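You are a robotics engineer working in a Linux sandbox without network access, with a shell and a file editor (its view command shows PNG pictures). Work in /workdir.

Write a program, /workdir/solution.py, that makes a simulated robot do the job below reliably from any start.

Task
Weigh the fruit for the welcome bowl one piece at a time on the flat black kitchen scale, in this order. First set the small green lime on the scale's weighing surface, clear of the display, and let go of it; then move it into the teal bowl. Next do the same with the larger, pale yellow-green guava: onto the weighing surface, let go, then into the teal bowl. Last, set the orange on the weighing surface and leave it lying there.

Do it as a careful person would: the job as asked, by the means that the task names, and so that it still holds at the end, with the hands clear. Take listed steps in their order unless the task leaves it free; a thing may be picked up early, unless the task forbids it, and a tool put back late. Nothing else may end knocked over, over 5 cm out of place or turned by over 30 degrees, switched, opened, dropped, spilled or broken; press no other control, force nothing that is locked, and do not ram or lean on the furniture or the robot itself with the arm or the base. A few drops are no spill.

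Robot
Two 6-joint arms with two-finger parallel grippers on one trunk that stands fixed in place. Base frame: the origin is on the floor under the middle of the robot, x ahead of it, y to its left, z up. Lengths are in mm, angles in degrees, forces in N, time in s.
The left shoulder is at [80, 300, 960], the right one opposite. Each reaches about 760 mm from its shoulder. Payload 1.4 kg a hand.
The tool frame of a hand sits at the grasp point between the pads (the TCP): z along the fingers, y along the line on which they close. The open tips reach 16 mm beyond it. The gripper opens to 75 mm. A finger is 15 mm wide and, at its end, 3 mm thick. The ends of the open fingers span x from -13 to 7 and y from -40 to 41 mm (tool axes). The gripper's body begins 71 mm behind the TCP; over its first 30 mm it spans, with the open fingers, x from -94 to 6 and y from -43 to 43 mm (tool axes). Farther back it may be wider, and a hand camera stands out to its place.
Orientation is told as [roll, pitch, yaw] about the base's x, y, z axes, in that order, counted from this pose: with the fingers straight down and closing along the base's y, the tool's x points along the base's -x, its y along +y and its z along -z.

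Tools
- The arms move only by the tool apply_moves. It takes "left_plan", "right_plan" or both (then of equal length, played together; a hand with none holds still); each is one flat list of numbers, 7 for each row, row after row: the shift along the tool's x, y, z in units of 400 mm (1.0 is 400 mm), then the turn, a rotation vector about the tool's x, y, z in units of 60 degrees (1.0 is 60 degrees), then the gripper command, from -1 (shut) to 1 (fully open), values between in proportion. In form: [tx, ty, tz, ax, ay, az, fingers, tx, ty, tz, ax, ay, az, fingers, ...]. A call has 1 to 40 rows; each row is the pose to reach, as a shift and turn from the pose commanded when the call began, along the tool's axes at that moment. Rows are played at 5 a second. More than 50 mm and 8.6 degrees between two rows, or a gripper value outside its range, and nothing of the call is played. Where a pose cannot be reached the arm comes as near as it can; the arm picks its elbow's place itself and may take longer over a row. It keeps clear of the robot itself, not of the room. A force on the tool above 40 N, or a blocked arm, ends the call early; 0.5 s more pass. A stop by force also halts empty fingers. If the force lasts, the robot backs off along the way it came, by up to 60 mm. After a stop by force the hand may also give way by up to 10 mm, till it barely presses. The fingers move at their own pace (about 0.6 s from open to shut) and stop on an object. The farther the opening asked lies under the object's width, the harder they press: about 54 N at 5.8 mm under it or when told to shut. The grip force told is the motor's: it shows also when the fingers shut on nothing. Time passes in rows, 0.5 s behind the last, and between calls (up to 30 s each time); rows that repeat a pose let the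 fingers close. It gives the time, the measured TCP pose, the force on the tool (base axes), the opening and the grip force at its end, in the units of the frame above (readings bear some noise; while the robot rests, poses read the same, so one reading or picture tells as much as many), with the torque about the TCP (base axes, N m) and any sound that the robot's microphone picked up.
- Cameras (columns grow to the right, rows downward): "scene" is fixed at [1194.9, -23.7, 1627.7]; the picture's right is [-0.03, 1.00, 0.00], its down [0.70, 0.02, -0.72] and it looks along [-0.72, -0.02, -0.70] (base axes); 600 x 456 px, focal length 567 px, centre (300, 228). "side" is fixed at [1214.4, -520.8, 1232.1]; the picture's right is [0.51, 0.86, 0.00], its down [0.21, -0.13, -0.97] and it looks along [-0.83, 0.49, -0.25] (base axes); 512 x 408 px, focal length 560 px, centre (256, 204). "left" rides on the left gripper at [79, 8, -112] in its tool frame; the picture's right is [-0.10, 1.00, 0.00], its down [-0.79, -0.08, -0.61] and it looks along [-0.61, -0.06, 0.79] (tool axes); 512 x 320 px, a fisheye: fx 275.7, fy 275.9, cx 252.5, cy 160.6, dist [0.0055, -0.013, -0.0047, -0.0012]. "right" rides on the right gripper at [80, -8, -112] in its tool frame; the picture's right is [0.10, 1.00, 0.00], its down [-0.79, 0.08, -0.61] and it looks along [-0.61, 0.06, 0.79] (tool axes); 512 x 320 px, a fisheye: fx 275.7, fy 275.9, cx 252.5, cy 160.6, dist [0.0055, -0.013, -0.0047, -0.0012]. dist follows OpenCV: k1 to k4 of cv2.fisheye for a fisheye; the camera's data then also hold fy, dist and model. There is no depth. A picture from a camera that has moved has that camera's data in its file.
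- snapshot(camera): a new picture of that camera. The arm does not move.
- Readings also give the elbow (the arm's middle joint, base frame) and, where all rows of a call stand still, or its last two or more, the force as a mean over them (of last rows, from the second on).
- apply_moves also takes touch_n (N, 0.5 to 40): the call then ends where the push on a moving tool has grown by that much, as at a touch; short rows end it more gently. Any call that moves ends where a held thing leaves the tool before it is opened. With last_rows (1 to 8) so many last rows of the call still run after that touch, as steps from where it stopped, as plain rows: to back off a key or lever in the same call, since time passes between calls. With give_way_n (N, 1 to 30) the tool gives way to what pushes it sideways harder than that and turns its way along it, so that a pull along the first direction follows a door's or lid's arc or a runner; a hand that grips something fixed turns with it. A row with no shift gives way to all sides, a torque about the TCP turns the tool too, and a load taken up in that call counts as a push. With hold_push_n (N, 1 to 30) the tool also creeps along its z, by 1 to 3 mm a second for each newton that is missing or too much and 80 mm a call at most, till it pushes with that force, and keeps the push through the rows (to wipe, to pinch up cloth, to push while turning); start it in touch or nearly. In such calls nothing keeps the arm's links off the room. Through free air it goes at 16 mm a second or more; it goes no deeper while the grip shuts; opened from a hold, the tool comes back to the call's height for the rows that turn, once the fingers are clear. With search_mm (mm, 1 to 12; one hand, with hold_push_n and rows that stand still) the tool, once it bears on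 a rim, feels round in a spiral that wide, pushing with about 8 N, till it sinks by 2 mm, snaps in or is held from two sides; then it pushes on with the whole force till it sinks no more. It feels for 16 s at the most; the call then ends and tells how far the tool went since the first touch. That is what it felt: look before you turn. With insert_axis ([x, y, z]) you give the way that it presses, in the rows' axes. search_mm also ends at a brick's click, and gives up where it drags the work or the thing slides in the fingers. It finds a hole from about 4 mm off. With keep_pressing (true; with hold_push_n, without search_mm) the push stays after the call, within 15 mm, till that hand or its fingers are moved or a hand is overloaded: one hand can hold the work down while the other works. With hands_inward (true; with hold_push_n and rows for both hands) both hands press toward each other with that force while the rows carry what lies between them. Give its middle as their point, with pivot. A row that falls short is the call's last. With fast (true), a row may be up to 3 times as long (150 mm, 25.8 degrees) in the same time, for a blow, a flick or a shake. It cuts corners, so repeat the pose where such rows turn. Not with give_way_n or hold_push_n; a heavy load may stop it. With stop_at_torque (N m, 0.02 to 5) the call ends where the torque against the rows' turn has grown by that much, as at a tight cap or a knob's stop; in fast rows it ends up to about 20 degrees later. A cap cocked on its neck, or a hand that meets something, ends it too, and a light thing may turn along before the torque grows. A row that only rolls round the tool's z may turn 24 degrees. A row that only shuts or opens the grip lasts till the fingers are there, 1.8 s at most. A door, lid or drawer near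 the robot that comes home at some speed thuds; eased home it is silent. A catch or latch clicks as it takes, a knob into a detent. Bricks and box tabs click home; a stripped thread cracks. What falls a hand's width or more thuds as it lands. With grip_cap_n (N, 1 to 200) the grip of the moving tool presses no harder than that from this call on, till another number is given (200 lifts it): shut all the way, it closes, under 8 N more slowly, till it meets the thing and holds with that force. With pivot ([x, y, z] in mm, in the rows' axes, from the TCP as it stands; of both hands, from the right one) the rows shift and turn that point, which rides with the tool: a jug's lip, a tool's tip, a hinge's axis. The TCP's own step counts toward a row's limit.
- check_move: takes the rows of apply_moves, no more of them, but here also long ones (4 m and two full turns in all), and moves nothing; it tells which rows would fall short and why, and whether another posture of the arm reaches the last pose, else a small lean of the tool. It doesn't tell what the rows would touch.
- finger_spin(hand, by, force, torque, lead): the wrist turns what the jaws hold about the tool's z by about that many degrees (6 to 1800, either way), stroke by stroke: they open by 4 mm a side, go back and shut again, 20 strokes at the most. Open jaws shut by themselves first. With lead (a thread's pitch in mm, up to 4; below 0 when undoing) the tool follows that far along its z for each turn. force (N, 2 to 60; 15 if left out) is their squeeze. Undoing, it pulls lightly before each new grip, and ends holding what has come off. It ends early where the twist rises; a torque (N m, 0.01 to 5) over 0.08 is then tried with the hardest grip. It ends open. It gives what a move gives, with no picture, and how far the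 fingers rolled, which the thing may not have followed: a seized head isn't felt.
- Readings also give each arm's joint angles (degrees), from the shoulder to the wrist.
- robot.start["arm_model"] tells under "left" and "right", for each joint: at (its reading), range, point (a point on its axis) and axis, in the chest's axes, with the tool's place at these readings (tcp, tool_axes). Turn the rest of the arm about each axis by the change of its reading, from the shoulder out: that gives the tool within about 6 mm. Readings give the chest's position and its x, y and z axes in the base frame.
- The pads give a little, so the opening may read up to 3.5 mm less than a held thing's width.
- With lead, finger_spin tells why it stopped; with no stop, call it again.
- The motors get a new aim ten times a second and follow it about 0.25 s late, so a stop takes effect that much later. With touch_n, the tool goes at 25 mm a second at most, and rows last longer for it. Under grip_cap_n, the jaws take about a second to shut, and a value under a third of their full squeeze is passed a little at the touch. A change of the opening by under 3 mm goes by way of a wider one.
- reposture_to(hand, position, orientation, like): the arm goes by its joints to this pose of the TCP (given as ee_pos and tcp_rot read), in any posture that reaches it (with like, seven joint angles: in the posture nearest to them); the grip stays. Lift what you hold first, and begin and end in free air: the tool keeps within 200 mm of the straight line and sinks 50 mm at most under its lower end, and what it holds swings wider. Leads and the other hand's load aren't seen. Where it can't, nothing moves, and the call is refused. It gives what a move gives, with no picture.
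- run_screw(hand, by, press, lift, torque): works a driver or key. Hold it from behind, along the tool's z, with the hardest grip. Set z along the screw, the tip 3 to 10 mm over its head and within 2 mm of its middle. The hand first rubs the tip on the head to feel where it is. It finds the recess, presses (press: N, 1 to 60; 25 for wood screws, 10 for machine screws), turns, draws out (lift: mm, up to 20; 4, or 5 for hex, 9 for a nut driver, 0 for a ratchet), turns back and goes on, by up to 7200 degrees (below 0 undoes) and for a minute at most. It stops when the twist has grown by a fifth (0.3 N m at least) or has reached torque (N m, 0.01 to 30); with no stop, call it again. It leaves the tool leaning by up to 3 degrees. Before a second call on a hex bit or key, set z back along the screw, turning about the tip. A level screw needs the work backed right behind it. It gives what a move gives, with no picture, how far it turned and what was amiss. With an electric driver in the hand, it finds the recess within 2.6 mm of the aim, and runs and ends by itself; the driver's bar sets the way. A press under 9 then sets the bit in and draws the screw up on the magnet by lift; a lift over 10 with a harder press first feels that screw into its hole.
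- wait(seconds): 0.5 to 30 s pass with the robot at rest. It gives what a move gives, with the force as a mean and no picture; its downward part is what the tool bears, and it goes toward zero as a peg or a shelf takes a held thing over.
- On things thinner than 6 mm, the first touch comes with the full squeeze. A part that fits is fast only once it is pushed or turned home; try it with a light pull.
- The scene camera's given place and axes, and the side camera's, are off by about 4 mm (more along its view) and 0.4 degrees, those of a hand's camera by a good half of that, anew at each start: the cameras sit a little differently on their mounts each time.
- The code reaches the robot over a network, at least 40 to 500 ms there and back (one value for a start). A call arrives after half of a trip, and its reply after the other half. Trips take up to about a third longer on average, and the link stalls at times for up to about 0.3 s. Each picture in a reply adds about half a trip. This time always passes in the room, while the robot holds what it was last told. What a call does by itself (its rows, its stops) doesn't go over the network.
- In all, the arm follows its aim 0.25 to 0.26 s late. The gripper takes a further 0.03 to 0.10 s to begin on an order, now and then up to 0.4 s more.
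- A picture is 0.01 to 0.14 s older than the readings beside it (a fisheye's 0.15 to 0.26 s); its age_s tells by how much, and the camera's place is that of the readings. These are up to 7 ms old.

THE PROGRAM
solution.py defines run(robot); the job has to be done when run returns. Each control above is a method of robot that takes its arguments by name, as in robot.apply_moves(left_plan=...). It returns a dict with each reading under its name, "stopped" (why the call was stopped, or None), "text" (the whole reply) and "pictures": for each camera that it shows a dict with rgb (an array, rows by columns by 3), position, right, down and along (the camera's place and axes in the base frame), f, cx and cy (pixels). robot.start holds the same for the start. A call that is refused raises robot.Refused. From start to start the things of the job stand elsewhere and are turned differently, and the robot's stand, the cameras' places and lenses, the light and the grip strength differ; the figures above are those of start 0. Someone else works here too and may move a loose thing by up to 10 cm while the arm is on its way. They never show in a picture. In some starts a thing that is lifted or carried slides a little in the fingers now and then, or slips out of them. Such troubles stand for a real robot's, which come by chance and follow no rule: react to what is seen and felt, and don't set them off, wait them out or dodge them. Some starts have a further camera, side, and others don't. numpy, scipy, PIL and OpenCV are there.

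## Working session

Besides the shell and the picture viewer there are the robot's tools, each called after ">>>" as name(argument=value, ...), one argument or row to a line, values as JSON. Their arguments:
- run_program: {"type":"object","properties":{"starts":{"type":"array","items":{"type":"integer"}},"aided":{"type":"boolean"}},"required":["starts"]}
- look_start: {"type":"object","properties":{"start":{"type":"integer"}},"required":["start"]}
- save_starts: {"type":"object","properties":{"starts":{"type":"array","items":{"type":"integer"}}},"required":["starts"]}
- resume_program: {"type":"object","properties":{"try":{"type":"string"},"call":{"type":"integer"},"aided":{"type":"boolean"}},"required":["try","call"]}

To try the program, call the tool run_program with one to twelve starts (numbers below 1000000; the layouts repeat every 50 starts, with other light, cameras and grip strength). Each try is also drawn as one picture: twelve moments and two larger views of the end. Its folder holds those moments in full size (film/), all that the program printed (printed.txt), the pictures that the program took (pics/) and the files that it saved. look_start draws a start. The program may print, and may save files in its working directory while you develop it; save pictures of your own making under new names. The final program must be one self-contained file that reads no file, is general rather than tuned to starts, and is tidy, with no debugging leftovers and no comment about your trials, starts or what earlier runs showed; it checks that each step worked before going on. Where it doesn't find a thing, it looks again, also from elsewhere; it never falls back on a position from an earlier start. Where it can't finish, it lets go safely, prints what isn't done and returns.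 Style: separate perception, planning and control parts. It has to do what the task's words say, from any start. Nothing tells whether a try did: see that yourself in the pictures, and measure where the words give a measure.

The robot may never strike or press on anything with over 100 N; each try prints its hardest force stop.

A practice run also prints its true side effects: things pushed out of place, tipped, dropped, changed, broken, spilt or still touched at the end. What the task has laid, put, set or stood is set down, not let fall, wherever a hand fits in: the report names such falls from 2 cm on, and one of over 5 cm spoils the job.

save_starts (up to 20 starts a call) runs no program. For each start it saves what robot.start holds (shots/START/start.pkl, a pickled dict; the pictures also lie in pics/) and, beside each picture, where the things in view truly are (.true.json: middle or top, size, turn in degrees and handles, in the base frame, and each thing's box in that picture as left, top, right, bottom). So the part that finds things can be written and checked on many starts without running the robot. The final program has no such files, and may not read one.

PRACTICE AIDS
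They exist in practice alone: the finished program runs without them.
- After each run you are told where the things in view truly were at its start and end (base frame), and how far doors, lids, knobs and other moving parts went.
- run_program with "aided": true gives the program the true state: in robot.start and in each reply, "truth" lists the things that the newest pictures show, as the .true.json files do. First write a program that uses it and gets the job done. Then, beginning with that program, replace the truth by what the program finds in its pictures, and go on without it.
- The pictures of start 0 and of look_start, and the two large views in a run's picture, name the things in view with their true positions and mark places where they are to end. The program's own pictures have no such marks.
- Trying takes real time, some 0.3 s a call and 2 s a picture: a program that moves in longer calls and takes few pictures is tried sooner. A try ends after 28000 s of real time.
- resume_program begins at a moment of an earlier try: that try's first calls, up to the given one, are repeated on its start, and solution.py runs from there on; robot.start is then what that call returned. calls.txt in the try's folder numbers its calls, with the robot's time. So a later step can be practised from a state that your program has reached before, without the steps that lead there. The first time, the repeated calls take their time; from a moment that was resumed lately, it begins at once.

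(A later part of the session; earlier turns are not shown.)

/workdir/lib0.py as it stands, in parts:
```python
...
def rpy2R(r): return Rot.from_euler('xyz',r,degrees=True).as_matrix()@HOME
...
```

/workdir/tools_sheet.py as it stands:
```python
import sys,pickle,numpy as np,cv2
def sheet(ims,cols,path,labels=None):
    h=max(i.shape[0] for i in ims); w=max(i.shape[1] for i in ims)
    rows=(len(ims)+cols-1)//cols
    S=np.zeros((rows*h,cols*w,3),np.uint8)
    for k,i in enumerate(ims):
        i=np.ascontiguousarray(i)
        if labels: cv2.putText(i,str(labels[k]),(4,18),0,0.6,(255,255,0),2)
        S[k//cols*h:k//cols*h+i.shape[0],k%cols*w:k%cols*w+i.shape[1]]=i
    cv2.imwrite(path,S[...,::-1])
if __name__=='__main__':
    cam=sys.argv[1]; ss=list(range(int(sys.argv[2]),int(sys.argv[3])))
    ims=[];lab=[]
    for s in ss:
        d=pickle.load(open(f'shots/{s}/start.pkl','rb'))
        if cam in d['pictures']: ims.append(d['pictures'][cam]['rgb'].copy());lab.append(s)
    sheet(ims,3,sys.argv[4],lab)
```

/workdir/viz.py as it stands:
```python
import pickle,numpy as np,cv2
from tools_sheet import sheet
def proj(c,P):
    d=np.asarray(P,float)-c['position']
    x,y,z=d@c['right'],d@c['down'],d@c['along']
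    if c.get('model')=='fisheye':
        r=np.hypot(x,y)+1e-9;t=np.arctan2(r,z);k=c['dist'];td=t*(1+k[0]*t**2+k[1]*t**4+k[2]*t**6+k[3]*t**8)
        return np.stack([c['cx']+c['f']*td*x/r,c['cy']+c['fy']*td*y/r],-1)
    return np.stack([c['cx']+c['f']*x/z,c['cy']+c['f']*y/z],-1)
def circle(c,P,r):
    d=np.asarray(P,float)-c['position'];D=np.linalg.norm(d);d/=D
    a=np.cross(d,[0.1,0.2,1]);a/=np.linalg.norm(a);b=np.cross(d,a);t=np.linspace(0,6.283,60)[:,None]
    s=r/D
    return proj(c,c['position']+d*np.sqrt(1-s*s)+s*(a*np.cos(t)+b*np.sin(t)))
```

>>> run_program(
  starts=[1,2,3,4,5,6],
  aided=true,
)

```text
start 1: the program ran to its end; ended at 52 s after 40 calls; force stops 0; side effects: none; picture: runs/006_start1/film.png
truly, at the start (base frame, mm): lime middle [516.0, 208.0, 893.0], turned -33.0 degrees; kitchen scale pan top [470.0, 12.0, 893.0], turned 180.0 degrees; welcome fruit bowl middle [719.0, 70.0, 906.0], turned -83.0 degrees; guava middle [632.0, -227.0, 904.0], turned 28.0 degrees; orange middle [483.0, -142.0, 909.0], turned 110.0 degrees; kitchen scale tare button middle [415.0, 116.0, 894.0], slid to -0.0 (shut 0.0, open 2.0); kitchen scale middle [470.0, 30.0, 884.0], turned 180.0 degrees; body lotion bottle middle [620.0, 230.0, 930.0], turned 75.0 degrees; gift basket middle [670.0, 450.0, 897.0], turned 94.0 degrees; rose wine bottle middle [648.0, -472.0, 1036.0], turned 122.0 degrees
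truly, at the end (base frame, mm): lime middle [516.0, 208.0, 893.0], turned -33.0 degrees; kitchen scale pan top [470.0, 12.0, 893.0], turned 180.0 degrees; welcome fruit bowl middle [719.0, 70.0, 906.0], turned -83.0 degrees; guava middle [632.0, -227.0, 904.0], turned 28.0 degrees; orange middle [483.0, -142.0, 909.0], turned 110.0 degrees; kitchen scale tare button middle [415.0, 116.0, 894.0], slid to -0.0 (shut 0.0, open 2.0); body lotion bottle middle [620.0, 230.0, 930.0], turned 75.0 degrees; kitchen scale middle [470.0, 30.0, 884.0], turned 180.0 degrees; rose wine bottle middle [648.0, -472.0, 1036.0], turned 122.0 degrees; gift basket middle [670.0, 450.0, 897.0], turned 94.0 degrees
truly, parts that move: kitchen scale tare button slides from 0 (shut) to 2 (open) mm: -0 at the start, -0 to -0 on the way, -0 at the end

start 2: the program ran to its end; ended at 39 s after 40 calls; force stops 2, the hardest at 40 N; side effects: none; picture: runs/006_start2/film.png
truly, at the start (base frame, mm): lime middle [498.0, 269.0, 893.0], turned 59.0 degrees; kitchen scale pan top [500.0, -8.0, 893.0], turned 180.0 degrees; welcome fruit bowl middle [701.0, 20.0, 906.0], turned -89.0 degrees; guava middle [740.0, -206.0, 904.0], turned -18.0 degrees; orange middle [620.0, -213.0, 909.0], turned -153.0 degrees; kitchen scale tare button middle [445.0, 96.0, 894.0], slid to -0.0 (shut 0.0, open 2.0); body lotion bottle middle [620.0, 180.0, 930.0], turned 75.0 degrees; kitchen scale middle [500.0, 10.0, 884.0], turned 180.0 degrees; gift basket middle [700.0, 430.0, 897.0], turned 94.0 degrees; rose wine bottle middle [648.0, -522.0, 1036.0], turned 122.0 degrees
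truly, at the end (base frame, mm): lime middle [498.0, 269.0, 893.0], turned 59.0 degrees; kitchen scale pan top [500.0, -8.0, 893.0], turned 180.0 degrees; welcome fruit bowl middle [701.0, 20.0, 906.0], turned -89.0 degrees; guava middle [740.0, -206.0, 904.0], turned -18.0 degrees; orange middle [620.0, -213.0, 909.0], turned -153.0 degrees; kitchen scale tare button middle [445.0, 96.0, 894.0], slid to -0.0 (shut 0.0, open 2.0); body lotion bottle middle [620.0, 180.0, 930.0], turned 75.0 degrees; kitchen scale middle [500.0, 10.0, 884.0], turned 180.0 degrees; rose wine bottle middle [648.0, -522.0, 1036.0], turned 122.0 degrees; gift basket middle [700.0, 430.0, 897.0], turned 94.0 degrees
truly, parts that move: kitchen scale tare button slides from 0 (shut) to 2 (open) mm: -0 at the start, -0 to -0 on the way, -0 at the end; gadget top drawer slides from 0 (shut) to 425 (open) mm: 0 at the start, 0 to 0 on the way, 0 at the end

start 3: the program ran to its end; ended at 44 s after 40 calls; force stops 0; side effects: none; picture: runs/006_start3/film.png
truly, at the start (base frame, mm): lime middle [518.0, 217.0, 893.0], turned 106.0 degrees; kitchen scale pan top [535.0, 12.0, 893.0], turned 180.0 degrees; welcome fruit bowl middle [735.0, 30.0, 906.0], turned -10.0 degrees; guava middle [748.0, -280.0, 904.0], turned -34.0 degrees; orange middle [547.0, -275.0, 909.0], turned 59.0 degrees; kitchen scale tare button middle [480.0, 116.0, 894.0], slid to -0.0 (shut 0.0, open 2.0); body lotion bottle middle [620.0, 230.0, 930.0], turned 75.0 degrees; kitchen scale middle [535.0, 30.0, 884.0], turned 180.0 degrees; rose wine bottle middle [648.0, -472.0, 1036.0], turned 122.0 degrees
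truly, at the end (base frame, mm): lime middle [518.0, 217.0, 893.0], turned 106.0 degrees; kitchen scale pan top [535.0, 12.0, 893.0], turned 180.0 degrees; welcome fruit bowl middle [735.0, 30.0, 906.0], turned -10.0 degrees; guava middle [748.0, -280.0, 904.0], turned -34.0 degrees; orange middle [547.0, -275.0, 909.0], turned 59.0 degrees; kitchen scale tare button middle [480.0, 116.0, 894.0], slid to -0.0 (shut 0.0, open 2.0); body lotion bottle middle [620.0, 230.0, 930.0], turned 75.0 degrees; kitchen scale middle [535.0, 30.0, 884.0], turned 180.0 degrees; rose wine bottle middle [648.0, -472.0, 1036.0], turned 122.0 degrees
truly, parts that move: kitchen scale tare button slides from 0 (shut) to 2 (open) mm: -0 at the start, -0 to -0 on the way, -0 at the end; gadget top drawer slides from 0 (shut) to 425 (open) mm: 0 at the start, 0 to 0 on the way, 0 at the end

start 4: the program ran to its end; ended at 54 s after 40 calls; force stops 0; side effects: none; picture: runs/006_start4/film.png
truly, at the start (base frame, mm): lime middle [514.0, 265.0, 893.0], turned -146.0 degrees; kitchen scale pan top [520.0, 12.0, 893.0], turned 180.0 degrees; welcome fruit bowl middle [742.0, 52.0, 906.0], turned 88.0 degrees; guava middle [767.0, -204.0, 904.0], turned 41.0 degrees; orange middle [449.0, -187.0, 909.0], turned -7.0 degrees; kitchen scale tare button middle [465.0, 116.0, 894.0], slid to -0.0 (shut 0.0, open 2.0); body lotion bottle middle [620.0, 230.0, 930.0], turned 75.0 degrees; kitchen scale middle [520.0, 30.0, 884.0], turned 180.0 degrees; rose wine bottle middle [648.0, -472.0, 1036.0], turned 122.0 degrees; gift basket middle [720.0, 450.0, 897.0], turned 94.0 degrees
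truly, at the end (base frame, mm): lime middle [514.0, 265.0, 893.0], turned -146.0 degrees; kitchen scale pan top [520.0, 12.0, 893.0], turned 180.0 degrees; welcome fruit bowl middle [742.0, 52.0, 906.0], turned 88.0 degrees; guava middle [767.0, -204.0, 904.0], turned 41.0 degrees; orange middle [449.0, -187.0, 909.0], turned -7.0 degrees; kitchen scale tare button middle [465.0, 116.0, 894.0], slid to -0.0 (shut 0.0, open 2.0); body lotion bottle middle [620.0, 230.0, 930.0], turned 75.0 degrees; kitchen scale middle [520.0, 30.0, 884.0], turned 180.0 degrees; rose wine bottle middle [648.0, -472.0, 1036.0], turned 122.0 degrees
truly, parts that move: kitchen scale tare button slides from 0 (shut) to 2 (open) mm: -0 at the start, -0 to -0 on the way, -0 at the end; gadget top drawer slides from 0 (shut) to 425 (open) mm: 0 at the start, 0 to 0 on the way, 0 at the end

start 5: the program ran to its end; ended at 47 s after 40 calls; force stops 0; side effects: none; picture: runs/006_start5/film.png
truly, at the start (base frame, mm): lime middle [431.0, 179.0, 893.0], turned -177.0 degrees; kitchen scale pan top [531.0, -88.0, 893.0], turned 180.0 degrees; welcome fruit bowl middle [749.0, -18.0, 906.0], turned 89.0 degrees; guava middle [706.0, -360.0, 904.0], turned 65.0 degrees; orange middle [514.0, -269.0, 909.0], turned 156.0 degrees; kitchen scale middle [531.0, -70.0, 884.0], turned 180.0 degrees; kitchen scale tare button middle [476.0, 16.0, 894.0], slid to -0.0 (shut 0.0, open 2.0); body lotion bottle middle [620.0, 130.0, 930.0], turned 75.0 degrees; gift basket middle [731.0, 350.0, 897.0], turned 94.0 degrees; coffee bag middle [651.0, 560.0, 937.0], turned 75.0 degrees; bowl drawer middle [665.0, 412.0, 640.0], slid to 0.0 (shut 0.0, open 425.0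); rose wine bottle middle [648.0, -572.0, 1036.0], turned 122.0 degrees
truly, at the end (base frame, mm): lime middle [431.0, 179.0, 893.0], turned -177.0 degrees; kitchen scale pan top [531.0, -88.0, 893.0], turned 180.0 degrees; welcome fruit bowl middle [749.0, -18.0, 906.0], turned 89.0 degrees; guava middle [706.0, -360.0, 904.0], turned 65.0 degrees; orange middle [514.0, -269.0, 909.0], turned 156.0 degrees; kitchen scale middle [531.0, -70.0, 884.0], turned 180.0 degrees; kitchen scale tare button middle [476.0, 16.0, 894.0], slid to -0.0 (shut 0.0, open 2.0); body lotion bottle middle [620.0, 130.0, 930.0], turned 75.0 degrees; rose wine bottle middle [648.0, -572.0, 1036.0], turned 122.0 degrees; coffee bag middle [651.0, 560.0, 937.0], turned 75.0 degrees
truly, parts that move: kitchen scale tare button slides from 0 (shut) to 2 (open) mm: -0 at the start, -0 to -0 on the way, -0 at the end; bowl drawer slides from 0 (shut) to 425 (open) mm: 0 at the start, 0 to 0 on the way, 0 at the end

start 6: the program ran to its end; ended at 42 s after 40 calls; force stops 0; side effects: none; picture: runs/006_start6/film.png
truly, at the start (base frame, mm): lime middle [511.0, 172.0, 893.0], turned -118.0 degrees; kitchen scale pan top [532.0, -38.0, 893.0], turned 180.0 degrees; welcome fruit bowl middle [732.0, -20.0, 906.0], turned -10.0 degrees; guava middle [610.0, -317.0, 904.0], turned -14.0 degrees; orange middle [690.0, -215.0, 909.0], turned -132.0 degrees; kitchen scale tare button middle [477.0, 66.0, 894.0], slid to -0.0 (shut 0.0, open 2.0); body lotion bottle middle [620.0, 180.0, 930.0], turned 75.0 degrees; kitchen scale middle [532.0, -20.0, 884.0], turned 180.0 degrees; rose wine bottle middle [648.0, -522.0, 1036.0], turned 122.0 degrees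; gift basket middle [732.0, 400.0, 897.0], turned 94.0 degrees
truly, at the end (base frame, mm): lime middle [511.0, 172.0, 893.0], turned -118.0 degrees; kitchen scale pan top [532.0, -38.0, 893.0], turned 180.0 degrees; welcome fruit bowl middle [732.0, -20.0, 906.0], turned -10.0 degrees; guava middle [610.0, -317.0, 904.0], turned -14.0 degrees; orange middle [690.0, -215.0, 909.0], turned -132.0 degrees; kitchen scale tare button middle [477.0, 66.0, 894.0], slid to -0.0 (shut 0.0, open 2.0); body lotion bottle middle [620.0, 180.0, 930.0], turned 75.0 degrees; kitchen scale middle [532.0, -20.0, 884.0], turned 180.0 degrees; rose wine bottle middle [648.0, -522.0, 1036.0], turned 122.0 degrees
truly, parts that move: kitchen scale tare button slides from 0 (shut) to 2 (open) mm: -0 at the start, -0 to -0 on the way, -0 at the end
```

```bash
cd /workdir; python3 - <<'E'
from viz import *
L=pickle.load(open('runs/006_start2/log.pkl','rb'))
for tag,cam,r,last in L[:-1]:
    if last['stopped']: print(tag,last['stopped'],last[cam+'_ee_pos'],last[cam+'_wrist_force'],last[cam+'_moment'],last[cam+'_joint angles'])
ims=[];lab=[]
for s,idx in ((1,(0,2,5)),(3,(9,11,14)),(4,(1,4,7)),(5,(10,13,17))):
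  L=pickle.load(open(f'runs/006_start{s}/log.pkl','rb'))
  for i in idx:
    tag,cam,r,last=L[i]
    c=r['pictures'][cam];im=c['rgb'].copy()
    for o in L[-1][2]['truth']:
        if o['name'] in('orange','guava','lime'):
            for p in circle(c,o['centre'],o['size'][0]/2)[::3]: cv2.circle(im,tuple(int(round(x)) for x in p),1,(0,0,255),-1)
    ims.append(im);lab.append(f'{s} '+tag)
sheet(ims,3,'view/a.png',lab)
E
```

```text
right 28 690 62 -25 stopped in row 1 (right hand): the force on the tool passed its limit at 40 N (the readings are from after the stop); the commanded pose is now the measured one [556.5, -6.3, 996.4] [3.8, 2.4, -1.4] [-0.08, 0.04, 0.04] [30.6, 55.2, 0.0, 24.2, 63.4, 89.9, 0.2]
right 14 600 45 0 stopped in row 6 (right hand): the force on the tool passed its limit at 40 N (the readings are from after the stop); the commanded pose is now the measured one [603.7, -106.6, 1003.4] [2.6, 0.5, -2.7] [-0.04, 0.12, 0.01] [19.6, 53.7, 0.0, 26.0, 62.1, 89.9, -0.1]
```

View /workdir/view/a.png

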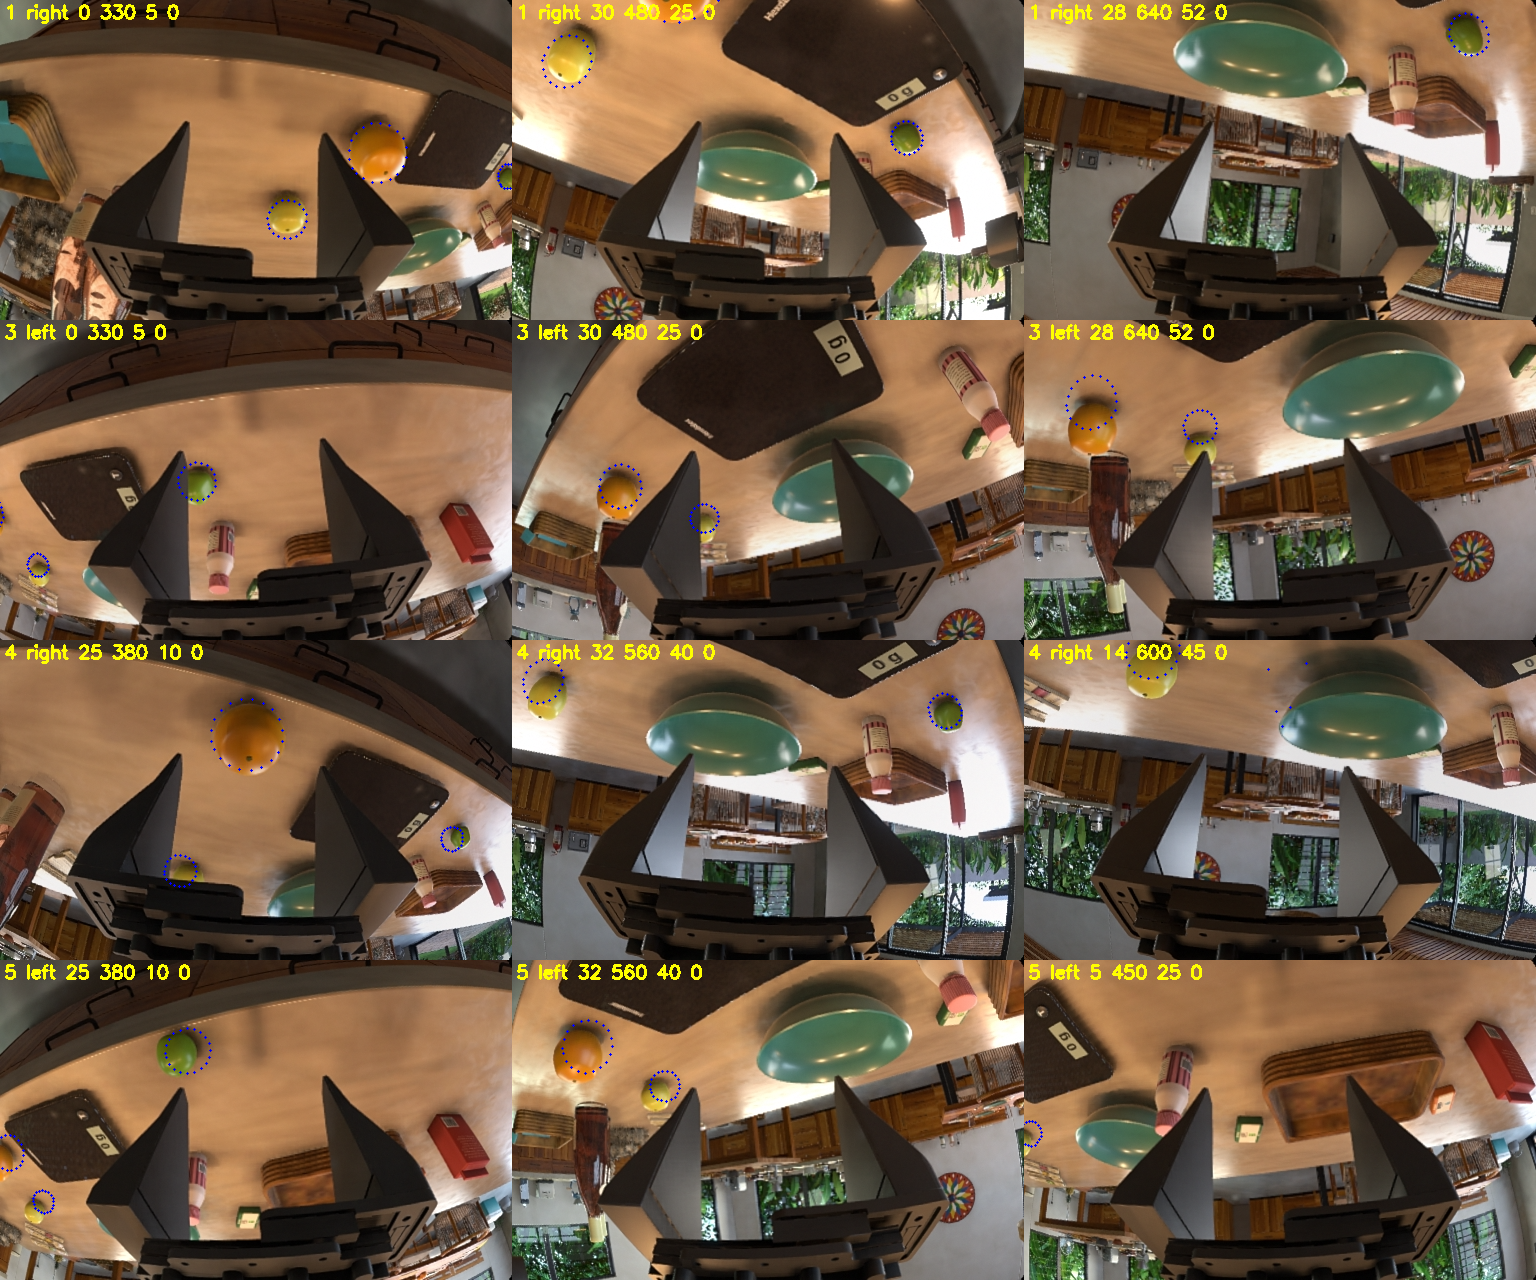

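```bash
cd /workdir; cat > data.py <<'E'
import pickle,json,glob,numpy as np
def shot(s):
    d=pickle.load(open(f'shots/{s}/start.pkl','rb'));T={}
    for f in glob.glob(f'shots/{s}/pics/*.true.json'):
        for o in json.load(open(f))['things']: T[o['name']]=o
    return d,T
E
python3 - <<'E'
from viz import *
from data import *
import collections
S=collections.defaultdict(list)
crops=collections.defaultdict(list)
for s in range(35):
    d,T=shot(s)
    for cam in('scene','side'):
        c=d['pictures'][cam];hsv=cv2.cvtColor(c['rgb'].astype(np.float32)/255,cv2.COLOR_RGB2HSV)
        b=np.array(T['body lotion bottle']['centre']);bw=np.array(T['welcome fruit bowl']['centre'])
        items={'lime':(T['lime']['centre'],9),'guava':(T['guava']['centre'],15),'orange':(T['orange']['centre'],20),'bowl':(bw,50),'scale':(T['kitchen scale pan']['top'],35),'cap':(b+[0,0,46],4),'counter':([850,150,875],25),'counter2':([420,-120,875],15),'disp':(np.array(T['kitchen scale']['centre'])+[0,85,9],8)}
        for n,(P,r) in items.items():
            m=np.zeros(hsv.shape[:2],np.uint8);cv2.fillPoly(m,[circle(c,P,r).round().astype(np.int32)],1)
            if m.sum()>3:S[n].append(np.median(hsv[m>0],0))
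        if cam=='scene':
          for n,P in(('lime',T['lime']['centre']),('bottle',b)):
            u,v=proj(c,P);k=(3.2 if n=='lime' else 1.4)*np.linalg.norm(P-c['position'])/c['f']/1.6
            crops[n].append(cv2.warpAffine(c['rgb'],np.array([[k,0,64-k*u],[0,k,64-k*v]]),(128,128),flags=cv2.INTER_CUBIC))
for n,v in S.items():
    v=np.array(v);print(n,len(v),*[np.round(np.percentile(v[:,i],[2,10,50,90,98]),2) for i in range(3)])
sheet(crops['lime'][:24]+crops['bottle'][:24],12,'view/a.png')
E
```

```text
lime 70 [64.12 66.76 71.07 76.69 79.94] [0.58 0.64 0.72 0.77 0.79] [0.39 0.46 0.55 0.67 0.73]
guava 70 [43.82 46.39 51.36 56.96 61.11] [0.51 0.56 0.63 0.71 0.74] [0.64 0.7  0.84 0.94 1.  ]
orange 70 [30.41 31.51 34.29 37.97 39.84] [0.69 0.74 0.81 0.87 0.9 ] [0.69 0.78 0.91 0.99 1.  ]
bowl 70 [ 75.27  88.61 111.82 142.01 152.88] [0.25 0.26 0.28 0.32 0.33] [0.36 0.39 0.44 0.53 0.57]
scale 70 [17.47 18.44 22.5  25.77 30.  ] [0.18 0.22 0.35 0.49 0.52] [0.15 0.17 0.21 0.28 0.36]
cap 70 [  3.14   5.85  10.   354.22 357.22] [0.3  0.36 0.46 0.54 0.55] [0.65 0.74 0.91 1.   1.  ]
counter 58 [25.24 26.48 28.19 30.79 33.52] [0.33 0.43 0.48 0.52 0.54] [0.52 0.65 0.73 0.86 0.92]
counter2 70 [17.75 19.93 27.09 31.15 42.61] [0.12 0.27 0.5  0.56 0.87] [0.17 0.2  0.53 0.87 0.94]
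disp 70 [30.42 34.02 39.21 43.54 52.71] [0.25 0.28 0.34 0.43 0.47] [0.28 0.41 0.67 0.78 0.85]
```

View /workdir/view/a.png

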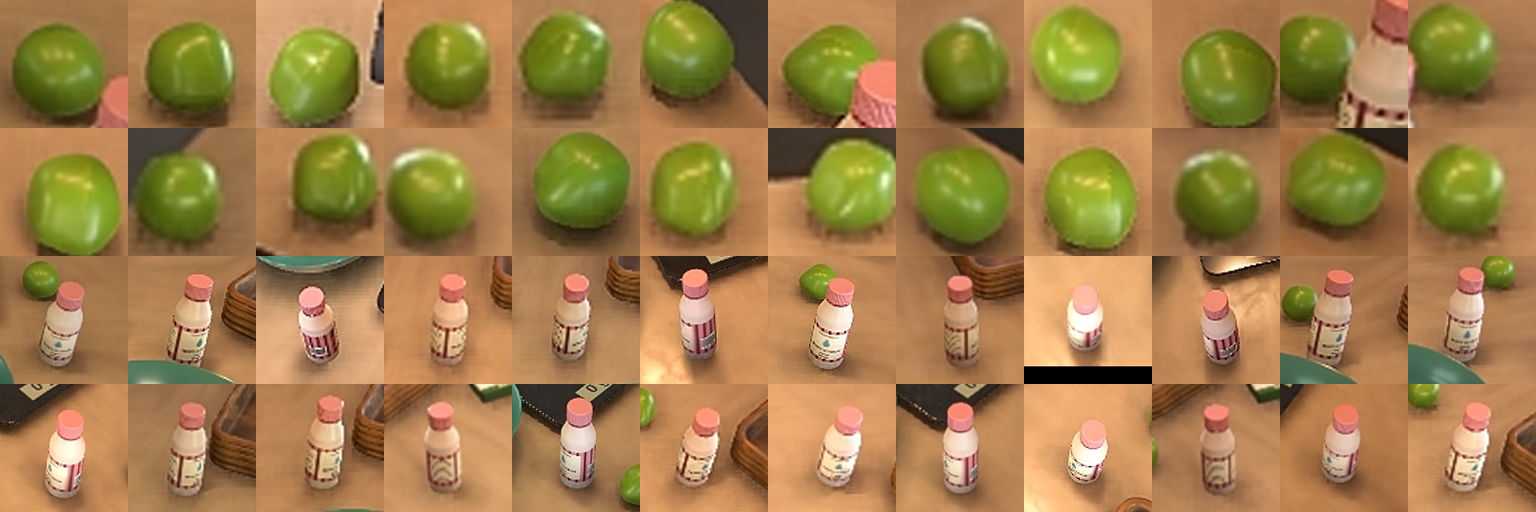

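```bash
cd /workdir; cat > posefit.py <<'E'
"""Offline: true camera pose of hand pictures from the true places of things."""
from viz import *
from lib0 import rpy2R
from scipy.spatial.transform import Rotation as Rot
from scipy.optimize import least_squares
from scipy.ndimage import map_coordinates
def masks(rgb):
    f=cv2.GaussianBlur(rgb.astype(np.float32)/255,(0,0),0.7)
    h,s,v=cv2.split(cv2.cvtColor(f,cv2.COLOR_RGB2HSV))
    r=lambda x,a,b:np.clip((x-a)/(b-a),0,1)
    return f,dict(orange=r(s,.6,.75)*r(h,18,24)*r(h,46,42),guava=r(h,35,42)*r(h,68,62)*r(s,.3,.45),lime=r(h,42,58)*r(h,110,95)*r(s,.4,.55),bowl=r(h,55,95)*r(h,200,185)*r(s,.08,.18),scale=r(v,.42,.28))
def moved(c,x):
    R=Rot.from_rotvec(x[3:6],degrees=True).as_matrix();c=dict(c)
    c['position']=c['position']+x[:3]
    for k in('right','down','along'):c[k]=R@c[k]
    return c
def rrect(a,b,r,n=64):
    t=np.linspace(0,2*np.pi,n,endpoint=False)
    P=[]
    for sx,sy,t0 in((1,1,0),(-1,1,90),(-1,-1,180),(1,-1,270)):
        for t in(0,30,60,90):P.append([sx*(a-r)+r*np.cos(np.radians(t0+t)),sy*(b-r)+r*np.sin(np.radians(t0+t))])
    P=np.array(P+P[:1]);L=np.r_[0,np.cumsum(np.linalg.norm(np.diff(P,axis=0),axis=1))];u=np.linspace(0,L[-1],n,endpoint=False)
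    return np.c_[np.interp(u,L,P[:,0]),np.interp(u,L,P[:,1])]
def curves(c,T):
    out={}
    for n,r in(('orange',35.6),('guava',29.2),('lime',20.5)): out[n]=circle(c,T[n]['centre'],r)[:-1:2]
    o=T['kitchen scale'];P=rrect(85,110,16)+o['centre'][:2];N=np.roll(P,-1,0)-np.roll(P,1,0);N=np.c_[N[:,1],-N[:,0]]
    front=((c['position'][:2]-P)*N).sum(1)>0
    out['scale']=proj(c,np.c_[P,np.where(front,np.nan,892)])
    o=T['welcome fruit bowl'];t=np.linspace(0,2*np.pi,60,endpoint=False);a=np.radians(o['yaw'])
    P=np.c_[105*np.cos(t),100*np.sin(t)]@np.array([[np.cos(a),np.sin(a)],[-np.sin(a),np.cos(a)]])+o['centre'][:2];N=P-o['centre'][:2]
    out['bowl']=proj(c,np.c_[P,np.where(((c['position'][:2]-P)*N).sum(1)>0,np.nan,936)])
    return out
def fingermask(c,p,R):
    m=np.zeros(c['rgb'].shape[:2],np.uint8)
    for s in(-1,1):
        Q=np.array([[7,37.5,16],[-13,37.5,16],[7,42,16],[12,37.5,-50],[12,62,-50],[-80,37.5,-50],[-80,62,-50]])*[1,s,1]
        cv2.fillConvexPoly(m,cv2.convexHull(proj(c,p+Q@R.T).round().astype(np.int32)),1)
    m[255:]=1
    return cv2.dilate(m,np.ones((19,19)))
def fit(c,T,p,R):
    f,M=masks(c['rgb']);fm=fingermask(c,p,R);H,W=fm.shape
    # coarse search over rotation about the tcp
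    best=None
    def score(x):
        sc=0
        for n,u in curves(moved(c,x),T).items():
            t=np.roll(u,-1,0)-np.roll(u,1,0);N=np.c_[t[:,1],-t[:,0]];N/=np.linalg.norm(N,axis=1)[:,None]
            ok=np.isfinite(N[:,0])&(u[:,0]>3)&(u[:,0]<W-4)&(u[:,1]>3)&(u[:,1]<H-4)
            if not ok.any():continue
            N*=np.sign(np.nansum(((u-np.nanmean(u,0))*N)));u=u[ok];N=N[ok];k=fm[u[:,1].astype(int),u[:,0].astype(int)]==0;u=u[k];N=N[k]
            sc+=(map_coordinates(M[n],(u-5*N).T[::-1],order=1)-map_coordinates(M[n],(u+5*N).T[::-1],order=1)).sum()
        return sc
    cand=[]
    for a in np.arange(-3,8,1.5):
      for b in(-3,-1.5,0,1.5,3):
        for g in(-2.5,0,2.5):
            w=-a*c['right']+b*c['down']+g*c['along'];w=-w if False else w
            for sg in (1,-1):
              ww=w*sg
              cand.append(np.r_[Rot.from_rotvec(ww,degrees=True).apply(c['position']-p)+p-c['position'],ww])
    x=max(cand,key=score)
    for reach in(12,8,5,4):
        obs={}
        for n,u in curves(moved(c,x),T).items():
            t=np.roll(u,-1,0)-np.roll(u,1,0);N=np.c_[t[:,1],-t[:,0]];N/=np.linalg.norm(N,axis=1)[:,None]
            N*=np.sign(np.nansum(((u-np.nanmean(u,0))*N)))
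            ok=np.isfinite(N[:,0])&(u[:,0]>4)&(u[:,0]<W-5)&(u[:,1]>4)&(u[:,1]<H-5)
            i=np.nonzero(ok)[0];i=i[fm[u[i,1].astype(int),u[i,0].astype(int)]==0]
            if len(i)<4:continue
            s=np.arange(-reach-2,reach+2.1,.5);G=u[i,None]+s[None,:,None]*N[i,None]
            pr=map_coordinates(M[n],G.transpose(2,0,1)[::-1],order=1,mode='nearest')
            g=pr[:,:-8]-pr[:,8:]+.5*(pr[:,3:-5]-pr[:,5:-3]);j=g.argmax(1);k=g.max(1)>.5
            obs[n]=(i[k],u[i[k]]+s[j[k]+4][:,None]*N[i[k]],N[i[k]])
        def res(x):
            C=curves(moved(c,x),T)
            return np.nan_to_num(np.concatenate([((C[n][i]-q)*N).sum(1)*(0.4 if n=='lime' else 1) for n,(i,q,N) in obs.items()]+[x[:3]/40]))
        r=least_squares(res,x,loss='cauchy',f_scale=1.);x=r.x
    cov=np.linalg.inv(r.jac.T@r.jac+1e-6*np.eye(6))
    return x,np.median(abs(r.fun)),np.sqrt(np.diag(cov)),{n:len(o[0]) for n,o in obs.items()}
if __name__=='__main__':
    out=[]
    for s in range(1,7):
        L=pickle.load(open(f'runs/006_start{s}/log.pkl','rb'));T={o['name']:o for o in L[-1][2]['truth']}
        for tag,h,r,last in L[:-1]:
            c=r['pictures'][h];R=rpy2R(last[h+'_tcp_rot']);p=np.array(last[h+'_ee_pos'])
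            x,e,sd,n=fit(c,T,p,R)
            Rw=Rot.from_rotvec(x[3:],degrees=True);dp=c['position']+x[:3]+Rw.apply(p-c['position'])-p
            az=np.degrees(np.arctan2(p[1]-(300 if h=='left' else -300),p[0]-60));A=Rot.from_euler('z',-az,degrees=True)
            out.append((s,h,last[h+'_joint angles'],p,R,x,e,sd,c['position']))
            if sd[:3].max()<2.5 and e<.7: print(s,tag.ljust(20),'dp',A.apply(dp).round(0),'rot',A.apply(x[3:]).round(1),'e%.2f'%e,'sd%.1f'%sd[:3].max())
    pickle.dump(out,open('posefit.pkl','wb'))
E
time python3 posefit.py 2>&1 | grep -v Warn
```

```text
1 right 30 480 25 0    dp [-6.  3.  3.] rot [-1.3 -1.8 -0.1] e0.55 sd1.7
1 right 30 480 25 30   dp [-7.  6.  2.] rot [-1.4 -1.9  0.6] e0.55 sd1.1
1 left 30 480 25 0     dp [ 2.  3. -3.] rot [ 0.6 -0.7  0.1] e0.45 sd2.0
1 left 30 480 25 30    dp [ 5. -3. -3.] rot [ 1.6 -0.4  0.1] e0.49 sd2.4
1 left 32 560 40 0     dp [ 4. -4. -4.] rot [ 1.7 -0.4  0.3] e0.52 sd2.0
1 left 28 640 52 0     dp [ 3. -3. -4.] rot [ 1.4 -0.8  0.2] e0.54 sd2.0
2 right 30 480 25 0    dp [ -6. -10.  -8.] rot [ 0.2  5.2 -3.1] e0.47 sd1.9
2 right 30 480 25 30   dp [ -6. -10.  -9.] rot [ 0.6  5.3 -2.7] e0.37 sd1.4
2 right 32 560 40 0    dp [ -9. -10. -24.] rot [ 1.3  5.8 -2.8] e0.39 sd1.6
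2 left 32 560 40 0     dp [-6.  1. 10.] rot [ 2.8 -0.7 -6.2] e0.52 sd2.3
3 left 14 600 45 0     dp [-4.  1. -9.] rot [ 1.6  2.3 -0.3] e0.42 sd1.7
4 right 30 480 25 30   dp [-1. -2. -4.] rot [ 0.6  2.1 -2.2] e0.41 sd2.4
4 right 32 560 40 0    dp [-2. -2. -6.] rot [ 1.1  2.3 -2.2] e0.21 sd2.0
4 right 28 640 52 0    dp [ -4.   0. -11.] rot [ 1.3  2.7 -1.7] e0.35 sd1.9
4 right 28 690 62 -25  dp [-3.  2. -3.] rot [ 1.1  1.4 -1.5] e0.20 sd1.8
4 left 30 480 25 0     dp [-1. -6.  8.] rot [-0.6 -3.2  1.9] e0.51 sd1.5
4 left 30 480 25 30    dp [-1. -8.  8.] rot [-0.7 -3.2  1.7] e0.53 sd2.3
4 left 32 560 40 0     dp [ -2. -10.   9.] rot [-0.6 -3.2  1.2] e0.54 sd2.3
4 left 5 450 25 0      dp [-8. -2. -1.] rot [-0.4 -1.1  1.4] e0.46 sd2.2
5 right 30 480 25 0    dp [-5.  2.  4.] rot [-0.3 -0.1 -1.9] e0.34 sd2.4
5 right 30 480 25 30   dp [-4.  2.  4.] rot [-0.1 -0.  -1.3] e0.50 sd0.9
5 right 5 450 25 0     dp [-3. -1.  2.] rot [ 0.6 -0.3 -1.4] e0.14 sd1.3
5 left 32 560 40 0     dp [ 1.  0. -0.] rot [2.3 1.7 2. ] e0.52 sd1.7
5 left 28 640 52 0     dp [-2.  0. -0.] rot [2.1 1.4 1.9] e0.50 sd1.2
5 left 28 690 62 -25   dp [ 0. -1. -4.] rot [2.  1.9 2. ] e0.45 sd1.5
5 left 14 600 45 0     dp [-3. -2. -4.] rot [1.8 1.7 2.4] e0.43 sd2.0
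6 right 30 480 25 0    dp [ 4.  6. 10.] rot [-3.2 -2.8 -2.2] e0.41 sd1.4
6 right 30 480 25 30   dp [2. 8. 8.] rot [-3.3 -3.4 -1.8] e0.48 sd1.2
real	3m4.363s
user	3m2.903s
sys	0m0.681s
```

```bash
cd /workdir; sed -i 's/return x,np.median(abs(r.fun)),np.sqrt(np.diag(cov)),/return x,np.median(abs(r.fun)),cov,/; s/if sd\[:3\].max()<2.5 and e<.7: print/if False: print/' posefit.py; OMP_NUM_THREADS=1 python3 posefit.py 2>&1 | grep -v Warn
cat > jfit.py <<'E'
import pickle,numpy as np
from scipy.spatial.transform import Rotation as Rot
from scipy.optimize import least_squares
from data import shot
out=pickle.load(open('posefit.pkl','rb'))
def axes(m,q):
    R=np.eye(3);t=np.zeros(3);A=[];P=[]
    for i in [0,1,3,4,5,6]:
        a=np.array(m['axis'][i]);p=np.array(m['point'][i]);A.append(R@a);P.append(R@p+t+[0,0,960])
        r=Rot.from_rotvec(a/np.linalg.norm(a)*np.radians(q[i]-m['at'][i])).as_matrix()
        t=t+R@(p-r@p);R=R@r
    return np.array(A),np.array(P),R@np.array(m['tcp'])+t+[0,0,960]
for s in range(1,7):
  d,T=shot(s)
  for h in('right','left'):
    m=d['arm_model'][h]
    D=[o for o in out if o[0]==s and o[1]==h and np.sqrt(np.diag(o[7]))[:3].max()<8 and o[6]<.9]
    def pred(z,o,model):
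        A,P,tcp=axes(m,o[2]);R=o[4]
        if model=='joint':
            w=A.T@z[:6];v=np.cross(A,o[8]-P).T@np.radians(z[:6])+R@z[6:9]
        else:
            az=np.degrees(np.arctan2(o[3][1]-(300 if h=='left' else -300),o[3][0]-60));Z=Rot.from_euler('z',az,degrees=True)
            w=Z.apply(z[3:6]);v=np.cross(np.radians(w),o[8]-o[3])+Z.apply(z[:3]*3)+R@z[6:9]
        return np.r_[v,w]
    for model in('joint','tcp'):
        def res(z): return np.concatenate([np.linalg.cholesky(np.linalg.inv(o[7]+np.diag([.5]*3+[.02]*3))).T@(pred(z,o,model)-o[5]) for o in D]+[z[:6]/4,z[6:]/2])
        r=least_squares(res,np.zeros(9),loss='soft_l1')
        print(s,h,model,len(D),'cost %.0f'%r.cost,'rms %.2f'%np.sqrt(np.mean(r.fun[:-9]**2)),r.x.round(1))
    print('    model-vs-reading',np.round(np.mean([axes(m,o[2])[2]-o[3] for o in D],0),1),np.round(np.std([axes(m,o[2])[2]-o[3] for o in D],0),1))
E
python3 jfit.py
```

```text
1 right joint 7 cost 35 rms 1.62 [ 0.6  0.7 -2.   0.1  1.  -0.1 10.3 -0.1 -3.6]
1 right tcp 7 cost 29 rms 1.71 [-0.3  1.1  0.7 -1.1 -1.5  0.1  3.9 -0.8 -3. ]
    model-vs-reading [ 0.1 -0.1 -0.2] [0.2 0.2 0.3]
1 left joint 9 cost 31 rms 1.39 [ 0.2  0.9 -1.  -0.3  1.  -0.4  0.8 -2.3 -0.2]
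1 left tcp 9 cost 25 rms 1.25 [ 1.4 -0.5 -0.5  1.1 -0.4  0.   1.1  0.3 -0.2]
    model-vs-reading [-0.1 -0.  -0. ] [0.1 0.2 0.3]
2 right joint 5 cost 97 rms 8.37 [-1.   6.1 -8.1  7.3  0.5  2.1 -0.5 -0.7 -5.1]
2 right tcp 5 cost 119 rms 9.00 [-0.4 -2.8 -5.9  0.7  5.  -2.8 -0.2 -1.1 -9.3]
    model-vs-reading [-0.   0.4  0.1] [0.1 0.1 0.4]
2 left joint 8 cost 35 rms 1.67 [-0.6 -0.2 -2.3  1.6 -2.7 -6.4  3.8  0.6 -0. ]
2 left tcp 8 cost 102 rms 4.16 [-1.9  0.7  3.5  0.8 -1.1 -6.   0.9  2.9  0.5]
    model-vs-reading [0.1 0.1 0.1] [0.2 0.3 0.3]
3 right joint 9 cost 37 rms 1.53 [ 1.2  1.5 -2.6  2.2  4.2 -3.6  1.4  6.5 -1.1]
3 right tcp 9 cost 70 rms 2.46 [-0.1  0.3 -1.1 -5.   1.2  2.5  0.8  0.3 -3.7]
    model-vs-reading [-0.1  0.2 -0.1] [0.2 0.2 0.3]
3 left joint 8 cost 41 rms 2.00 [ 0.   3.5 -6.4  5.4  0.8 -1.  -0.2  2.3 -0. ]
3 left tcp 8 cost 53 rms 2.41 [  2.5   1.6  -3.1   1.1   2.6  -0.5   5.4   0.5 -11.8]
    model-vs-reading [0.1 0.  0. ] [0.3 0.3 0.3]
4 right joint 9 cost 37 rms 1.69 [-0.2  2.9 -4.5  3.9  0.   2.2 -1.7 -0.4 -0.8]
4 right tcp 9 cost 54 rms 1.93 [  1.6  -0.1  -4.3   1.1   2.1  -2.2   0.3   0.  -10.6]
    model-vs-reading [-0.   0.   0.1] [0.2 0.3 0.4]
4 left joint 7 cost 56 rms 2.79 [ 0.6 -0.3 -0.6 -2.1  0.3  2.2  9.2  0.1 -4.8]
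4 left tcp 7 cost 53 rms 2.89 [-1.  -2.4  1.3 -0.4 -3.2  1.6 -3.6  0.4 -2.2]
    model-vs-reading [ 0.   0.1 -0.2] [0.1 0.2 0.3]
5 right joint 6 cost 9 rms 0.74 [ 0.1  0.4 -1.7  1.2  0.5  1.5  3.6 -0.9 -1.2]
5 right tcp 6 cost 11 rms 0.88 [-0.2  0.2  0.6  0.  -0.1 -1.5  2.  -0.4 -2.9]
    model-vs-reading [ 0.  -0.  -0.1] [0.2 0.2 0.2]
5 left joint 8 cost 24 rms 1.16 [ 0.8  2.7 -5.2  4.   3.5  0.8 -2.3 -1.2  0.8]
5 left tcp 8 cost 46 rms 1.95 [ 0.9 -0.  -0.4  2.3  1.6  1.8  1.7  1.3 -1.8]
    model-vs-reading [ 0.1 -0.  -0. ] [0.1 0.3 0.3]
6 right joint 7 cost 45 rms 2.42 [ 1.4 -1.  -0.1 -1.9  3.9  1.7  5.2  2.1 -0.9]
6 right tcp 7 cost 57 rms 2.76 [ 0.2  2.4  3.5 -3.1 -2.8 -2.  -1.6 -0.4  2.2]
    model-vs-reading [ 0.  -0.1  0. ] [0.2 0.2 0.3]
6 left joint 4 cost 16 rms 1.38 [ 0.4  2.7 -3.3  0.9 -0.1 -0.  -3.5  1.4  0.4]
6 left tcp 4 cost 13 rms 1.21 [ 3.4 -0.7 -0.6 -0.3  1.2 -0.7  1.3  1.7 -1. ]
    model-vs-reading [0.2 0.3 0.1] [0.1 0.2 0.4]
```

```bash
cd /workdir; python3 - <<'E'
from viz import *
ims=[]
for s,h,idx in ((5,'right',(0,1,2,3,8)),(5,'left',(9,10,11,17))):
    L=pickle.load(open(f'runs/006_start{s}/log.pkl','rb'))
    im=np.median([L[i][2]['pictures'][h]['rgb'] for i in idx],0)
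    im=(255*(im/255.)**0.6).astype(np.uint8)[110:320,56:456]
    im=cv2.resize(im,None,fx=4,fy=4,interpolation=cv2.INTER_CUBIC)
    for u in range(60,456,20):
        cv2.putText(im,str(u),(int((u-56+.5)*4)-12,12),0,.4,(0,0,255),1)
        for v in range(120,320,20):
            cv2.circle(im,(int((u-56+.5)*4),int((v-110+.5)*4)),1,(0,0,255),-1)
            if u==60:cv2.putText(im,str(v),(0,int((v-110+.5)*4)-4),0,.4,(0,0,255),1)
    ims.append(im)
sheet(ims[:1],1,'view/a.png')
E
```

```text
(no output)
```

View /workdir/view/a.png

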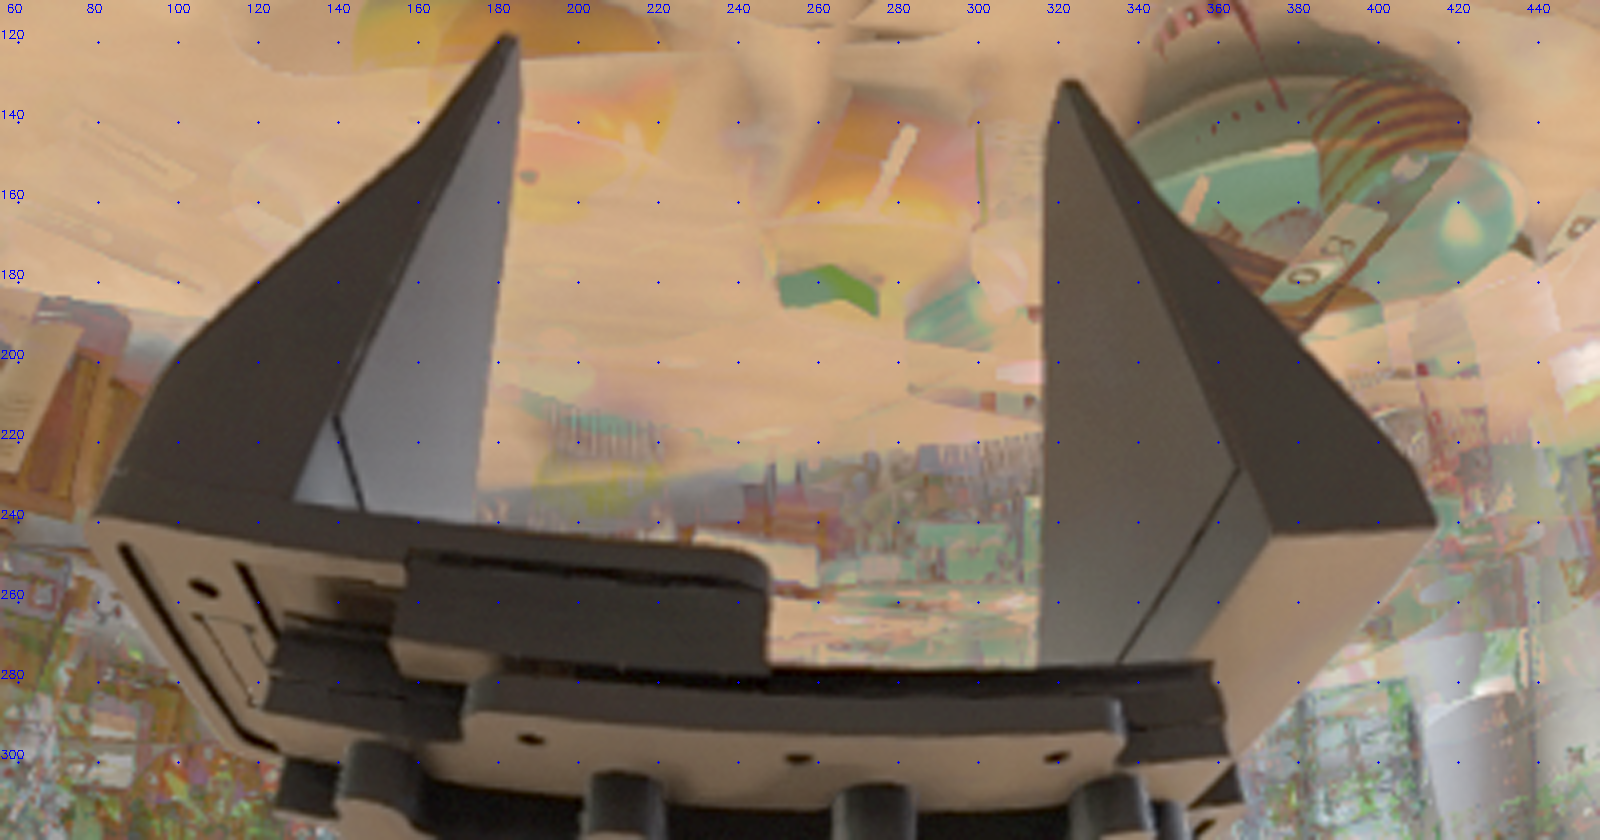

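```bash
cd /workdir; python3 - <<'E'
from viz import *
from lib0 import *
L=pickle.load(open('runs/006_start5/log.pkl','rb'))
tag,h,r,last=L[1];c=r['pictures'][h];R=rpy2R(last[h+'_tcp_rot']);p=np.array(last[h+'_ee_pos'])
def ray(c,u):
    x=np.array([(u[0]-c['cx'])/c['f'],(u[1]-c['cy'])/c['fy']]);td=np.linalg.norm(x);t=td;k=c['dist']
    for i in range(20):t=td/(1+k[0]*t**2+k[1]*t**4+k[2]*t**6+k[3]*t**8)
    v=np.r_[np.sin(t)*x/td,np.cos(t)];return v[0]*c['right']+v[1]*c['down']+v[2]*c['along']
o=np.array([79.5,-8,-112])
def hit(u,ax,val):
    d=R.T@ray(c,u);return (o+d*(val-o[ax])/d[ax]).round(1)
for u in((184,119),(186,136),(180,195),(175,238),(129,234),(139,213)):print(u,hit(u,1,-37.5))
for u in((322,130),(317,147),(316,210),(315,275),(373,243),(365,226)):print(u,hit(u,1,37.5))
for u,x in(((325,130),5),((347,162),7),((408,225),10),((415,240),11),((181,118),5),((159,147),7),((98,201),10),((79,238),11)):print(u,hit(u,0,x))
for u in ((362,300),(120,298)): print(u,hit(u,2,-56))
# bowl from low views
out=pickle.load(open('posefit.pkl','rb'))
ims=[]
from data import shot
for s in (0,7,8):
    d,T=shot(s);c=d['pictures']['side'];b=np.array(T['welcome fruit bowl']['centre']);u,v=proj(c,b);k=2.6*np.linalg.norm(b-c['position'])/c['f']
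    im=cv2.warpAffine(c['rgb'],np.array([[k,0,300-k*u],[0,k,150-k*v]]),(600,340),flags=cv2.INTER_CUBIC)
    t=np.linspace(0,6.28,80)
    for rho,z in((102.5,937),(92,916),(75,896),(55,883),(35,876)):
        for q in proj(c,np.c_[b[0]+rho*np.cos(t),b[1]+rho*np.sin(t),t*0+z]): cv2.circle(im,(int(k*(q[0]-u)+300),int(k*(q[1]-v)+150)),1,(255,0,0),-1)
    ims.append(im)
for s,i in((1,5),(4,4),(5,13)):
    L=pickle.load(open(f'runs/006_start{s}/log.pkl','rb'));T={o['name']:o for o in L[-1][2]['truth']}
    from posefit import moved
    c=moved(L[i][2]['pictures'][L[i][1]],out[(s-1)*18+i][5]);b=np.array(T['welcome fruit bowl']['centre']);u,v=proj(c,b);k=3.2
    im=cv2.warpAffine(c['rgb'],np.array([[k,0,300-k*u],[0,k,150-k*v]]),(600,340),flags=cv2.INTER_CUBIC)
    for rho,z in((102.5,937),(92,916),(75,896),(55,883),(35,876)):
        for q in proj(c,np.c_[b[0]+rho*np.cos(t),b[1]+rho*np.sin(t),t*0+z]): cv2.circle(im,(int(k*(q[0]-u)+300),int(k*(q[1]-v)+150)),1,(255,0,0),-1)
    ims.append(im)
sheet(ims,3,'view/a.png')
E
```

```text
(184, 119) [  5.9 -37.5  15. ]
(186, 136) [ -7.  -37.5  18.2]
(180, 195) [-30.  -37.5  -6.3]
(175, 238) [-42.  -37.5 -27.1]
(129, 234) [ 15.2 -37.5 -67.8]
(139, 213) [ 13.5 -37.5 -58. ]
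(322, 130) [ 6.7 37.5 14.5]
(317, 147) [-5.1 37.5 15. ]
(316, 210) [-27.6  37.5 -12.9]
(315, 275) [-46.3  37.5 -42.9]
(373, 243) [ 13.5  37.5 -64.8]
(365, 226) [ 12.2  37.5 -56.6]
(325, 130) [ 5.  40.4 17.8]
(347, 162) [  7.   44.1 -13.5]
(408, 225) [ 10.   58.6 -54.5]
(415, 240) [ 11.   57.8 -62.6]
(181, 118) [  5.  -39.7  17.5]
(159, 147) [  7.  -43.3 -13.4]
(98, 201) [ 10.  -56.2 -52.3]
(79, 238) [ 11.  -55.9 -69.7]
(362, 300) [-54.6  66.  -56. ]
(120, 298) [-70.3 -69.6 -56. ]
```

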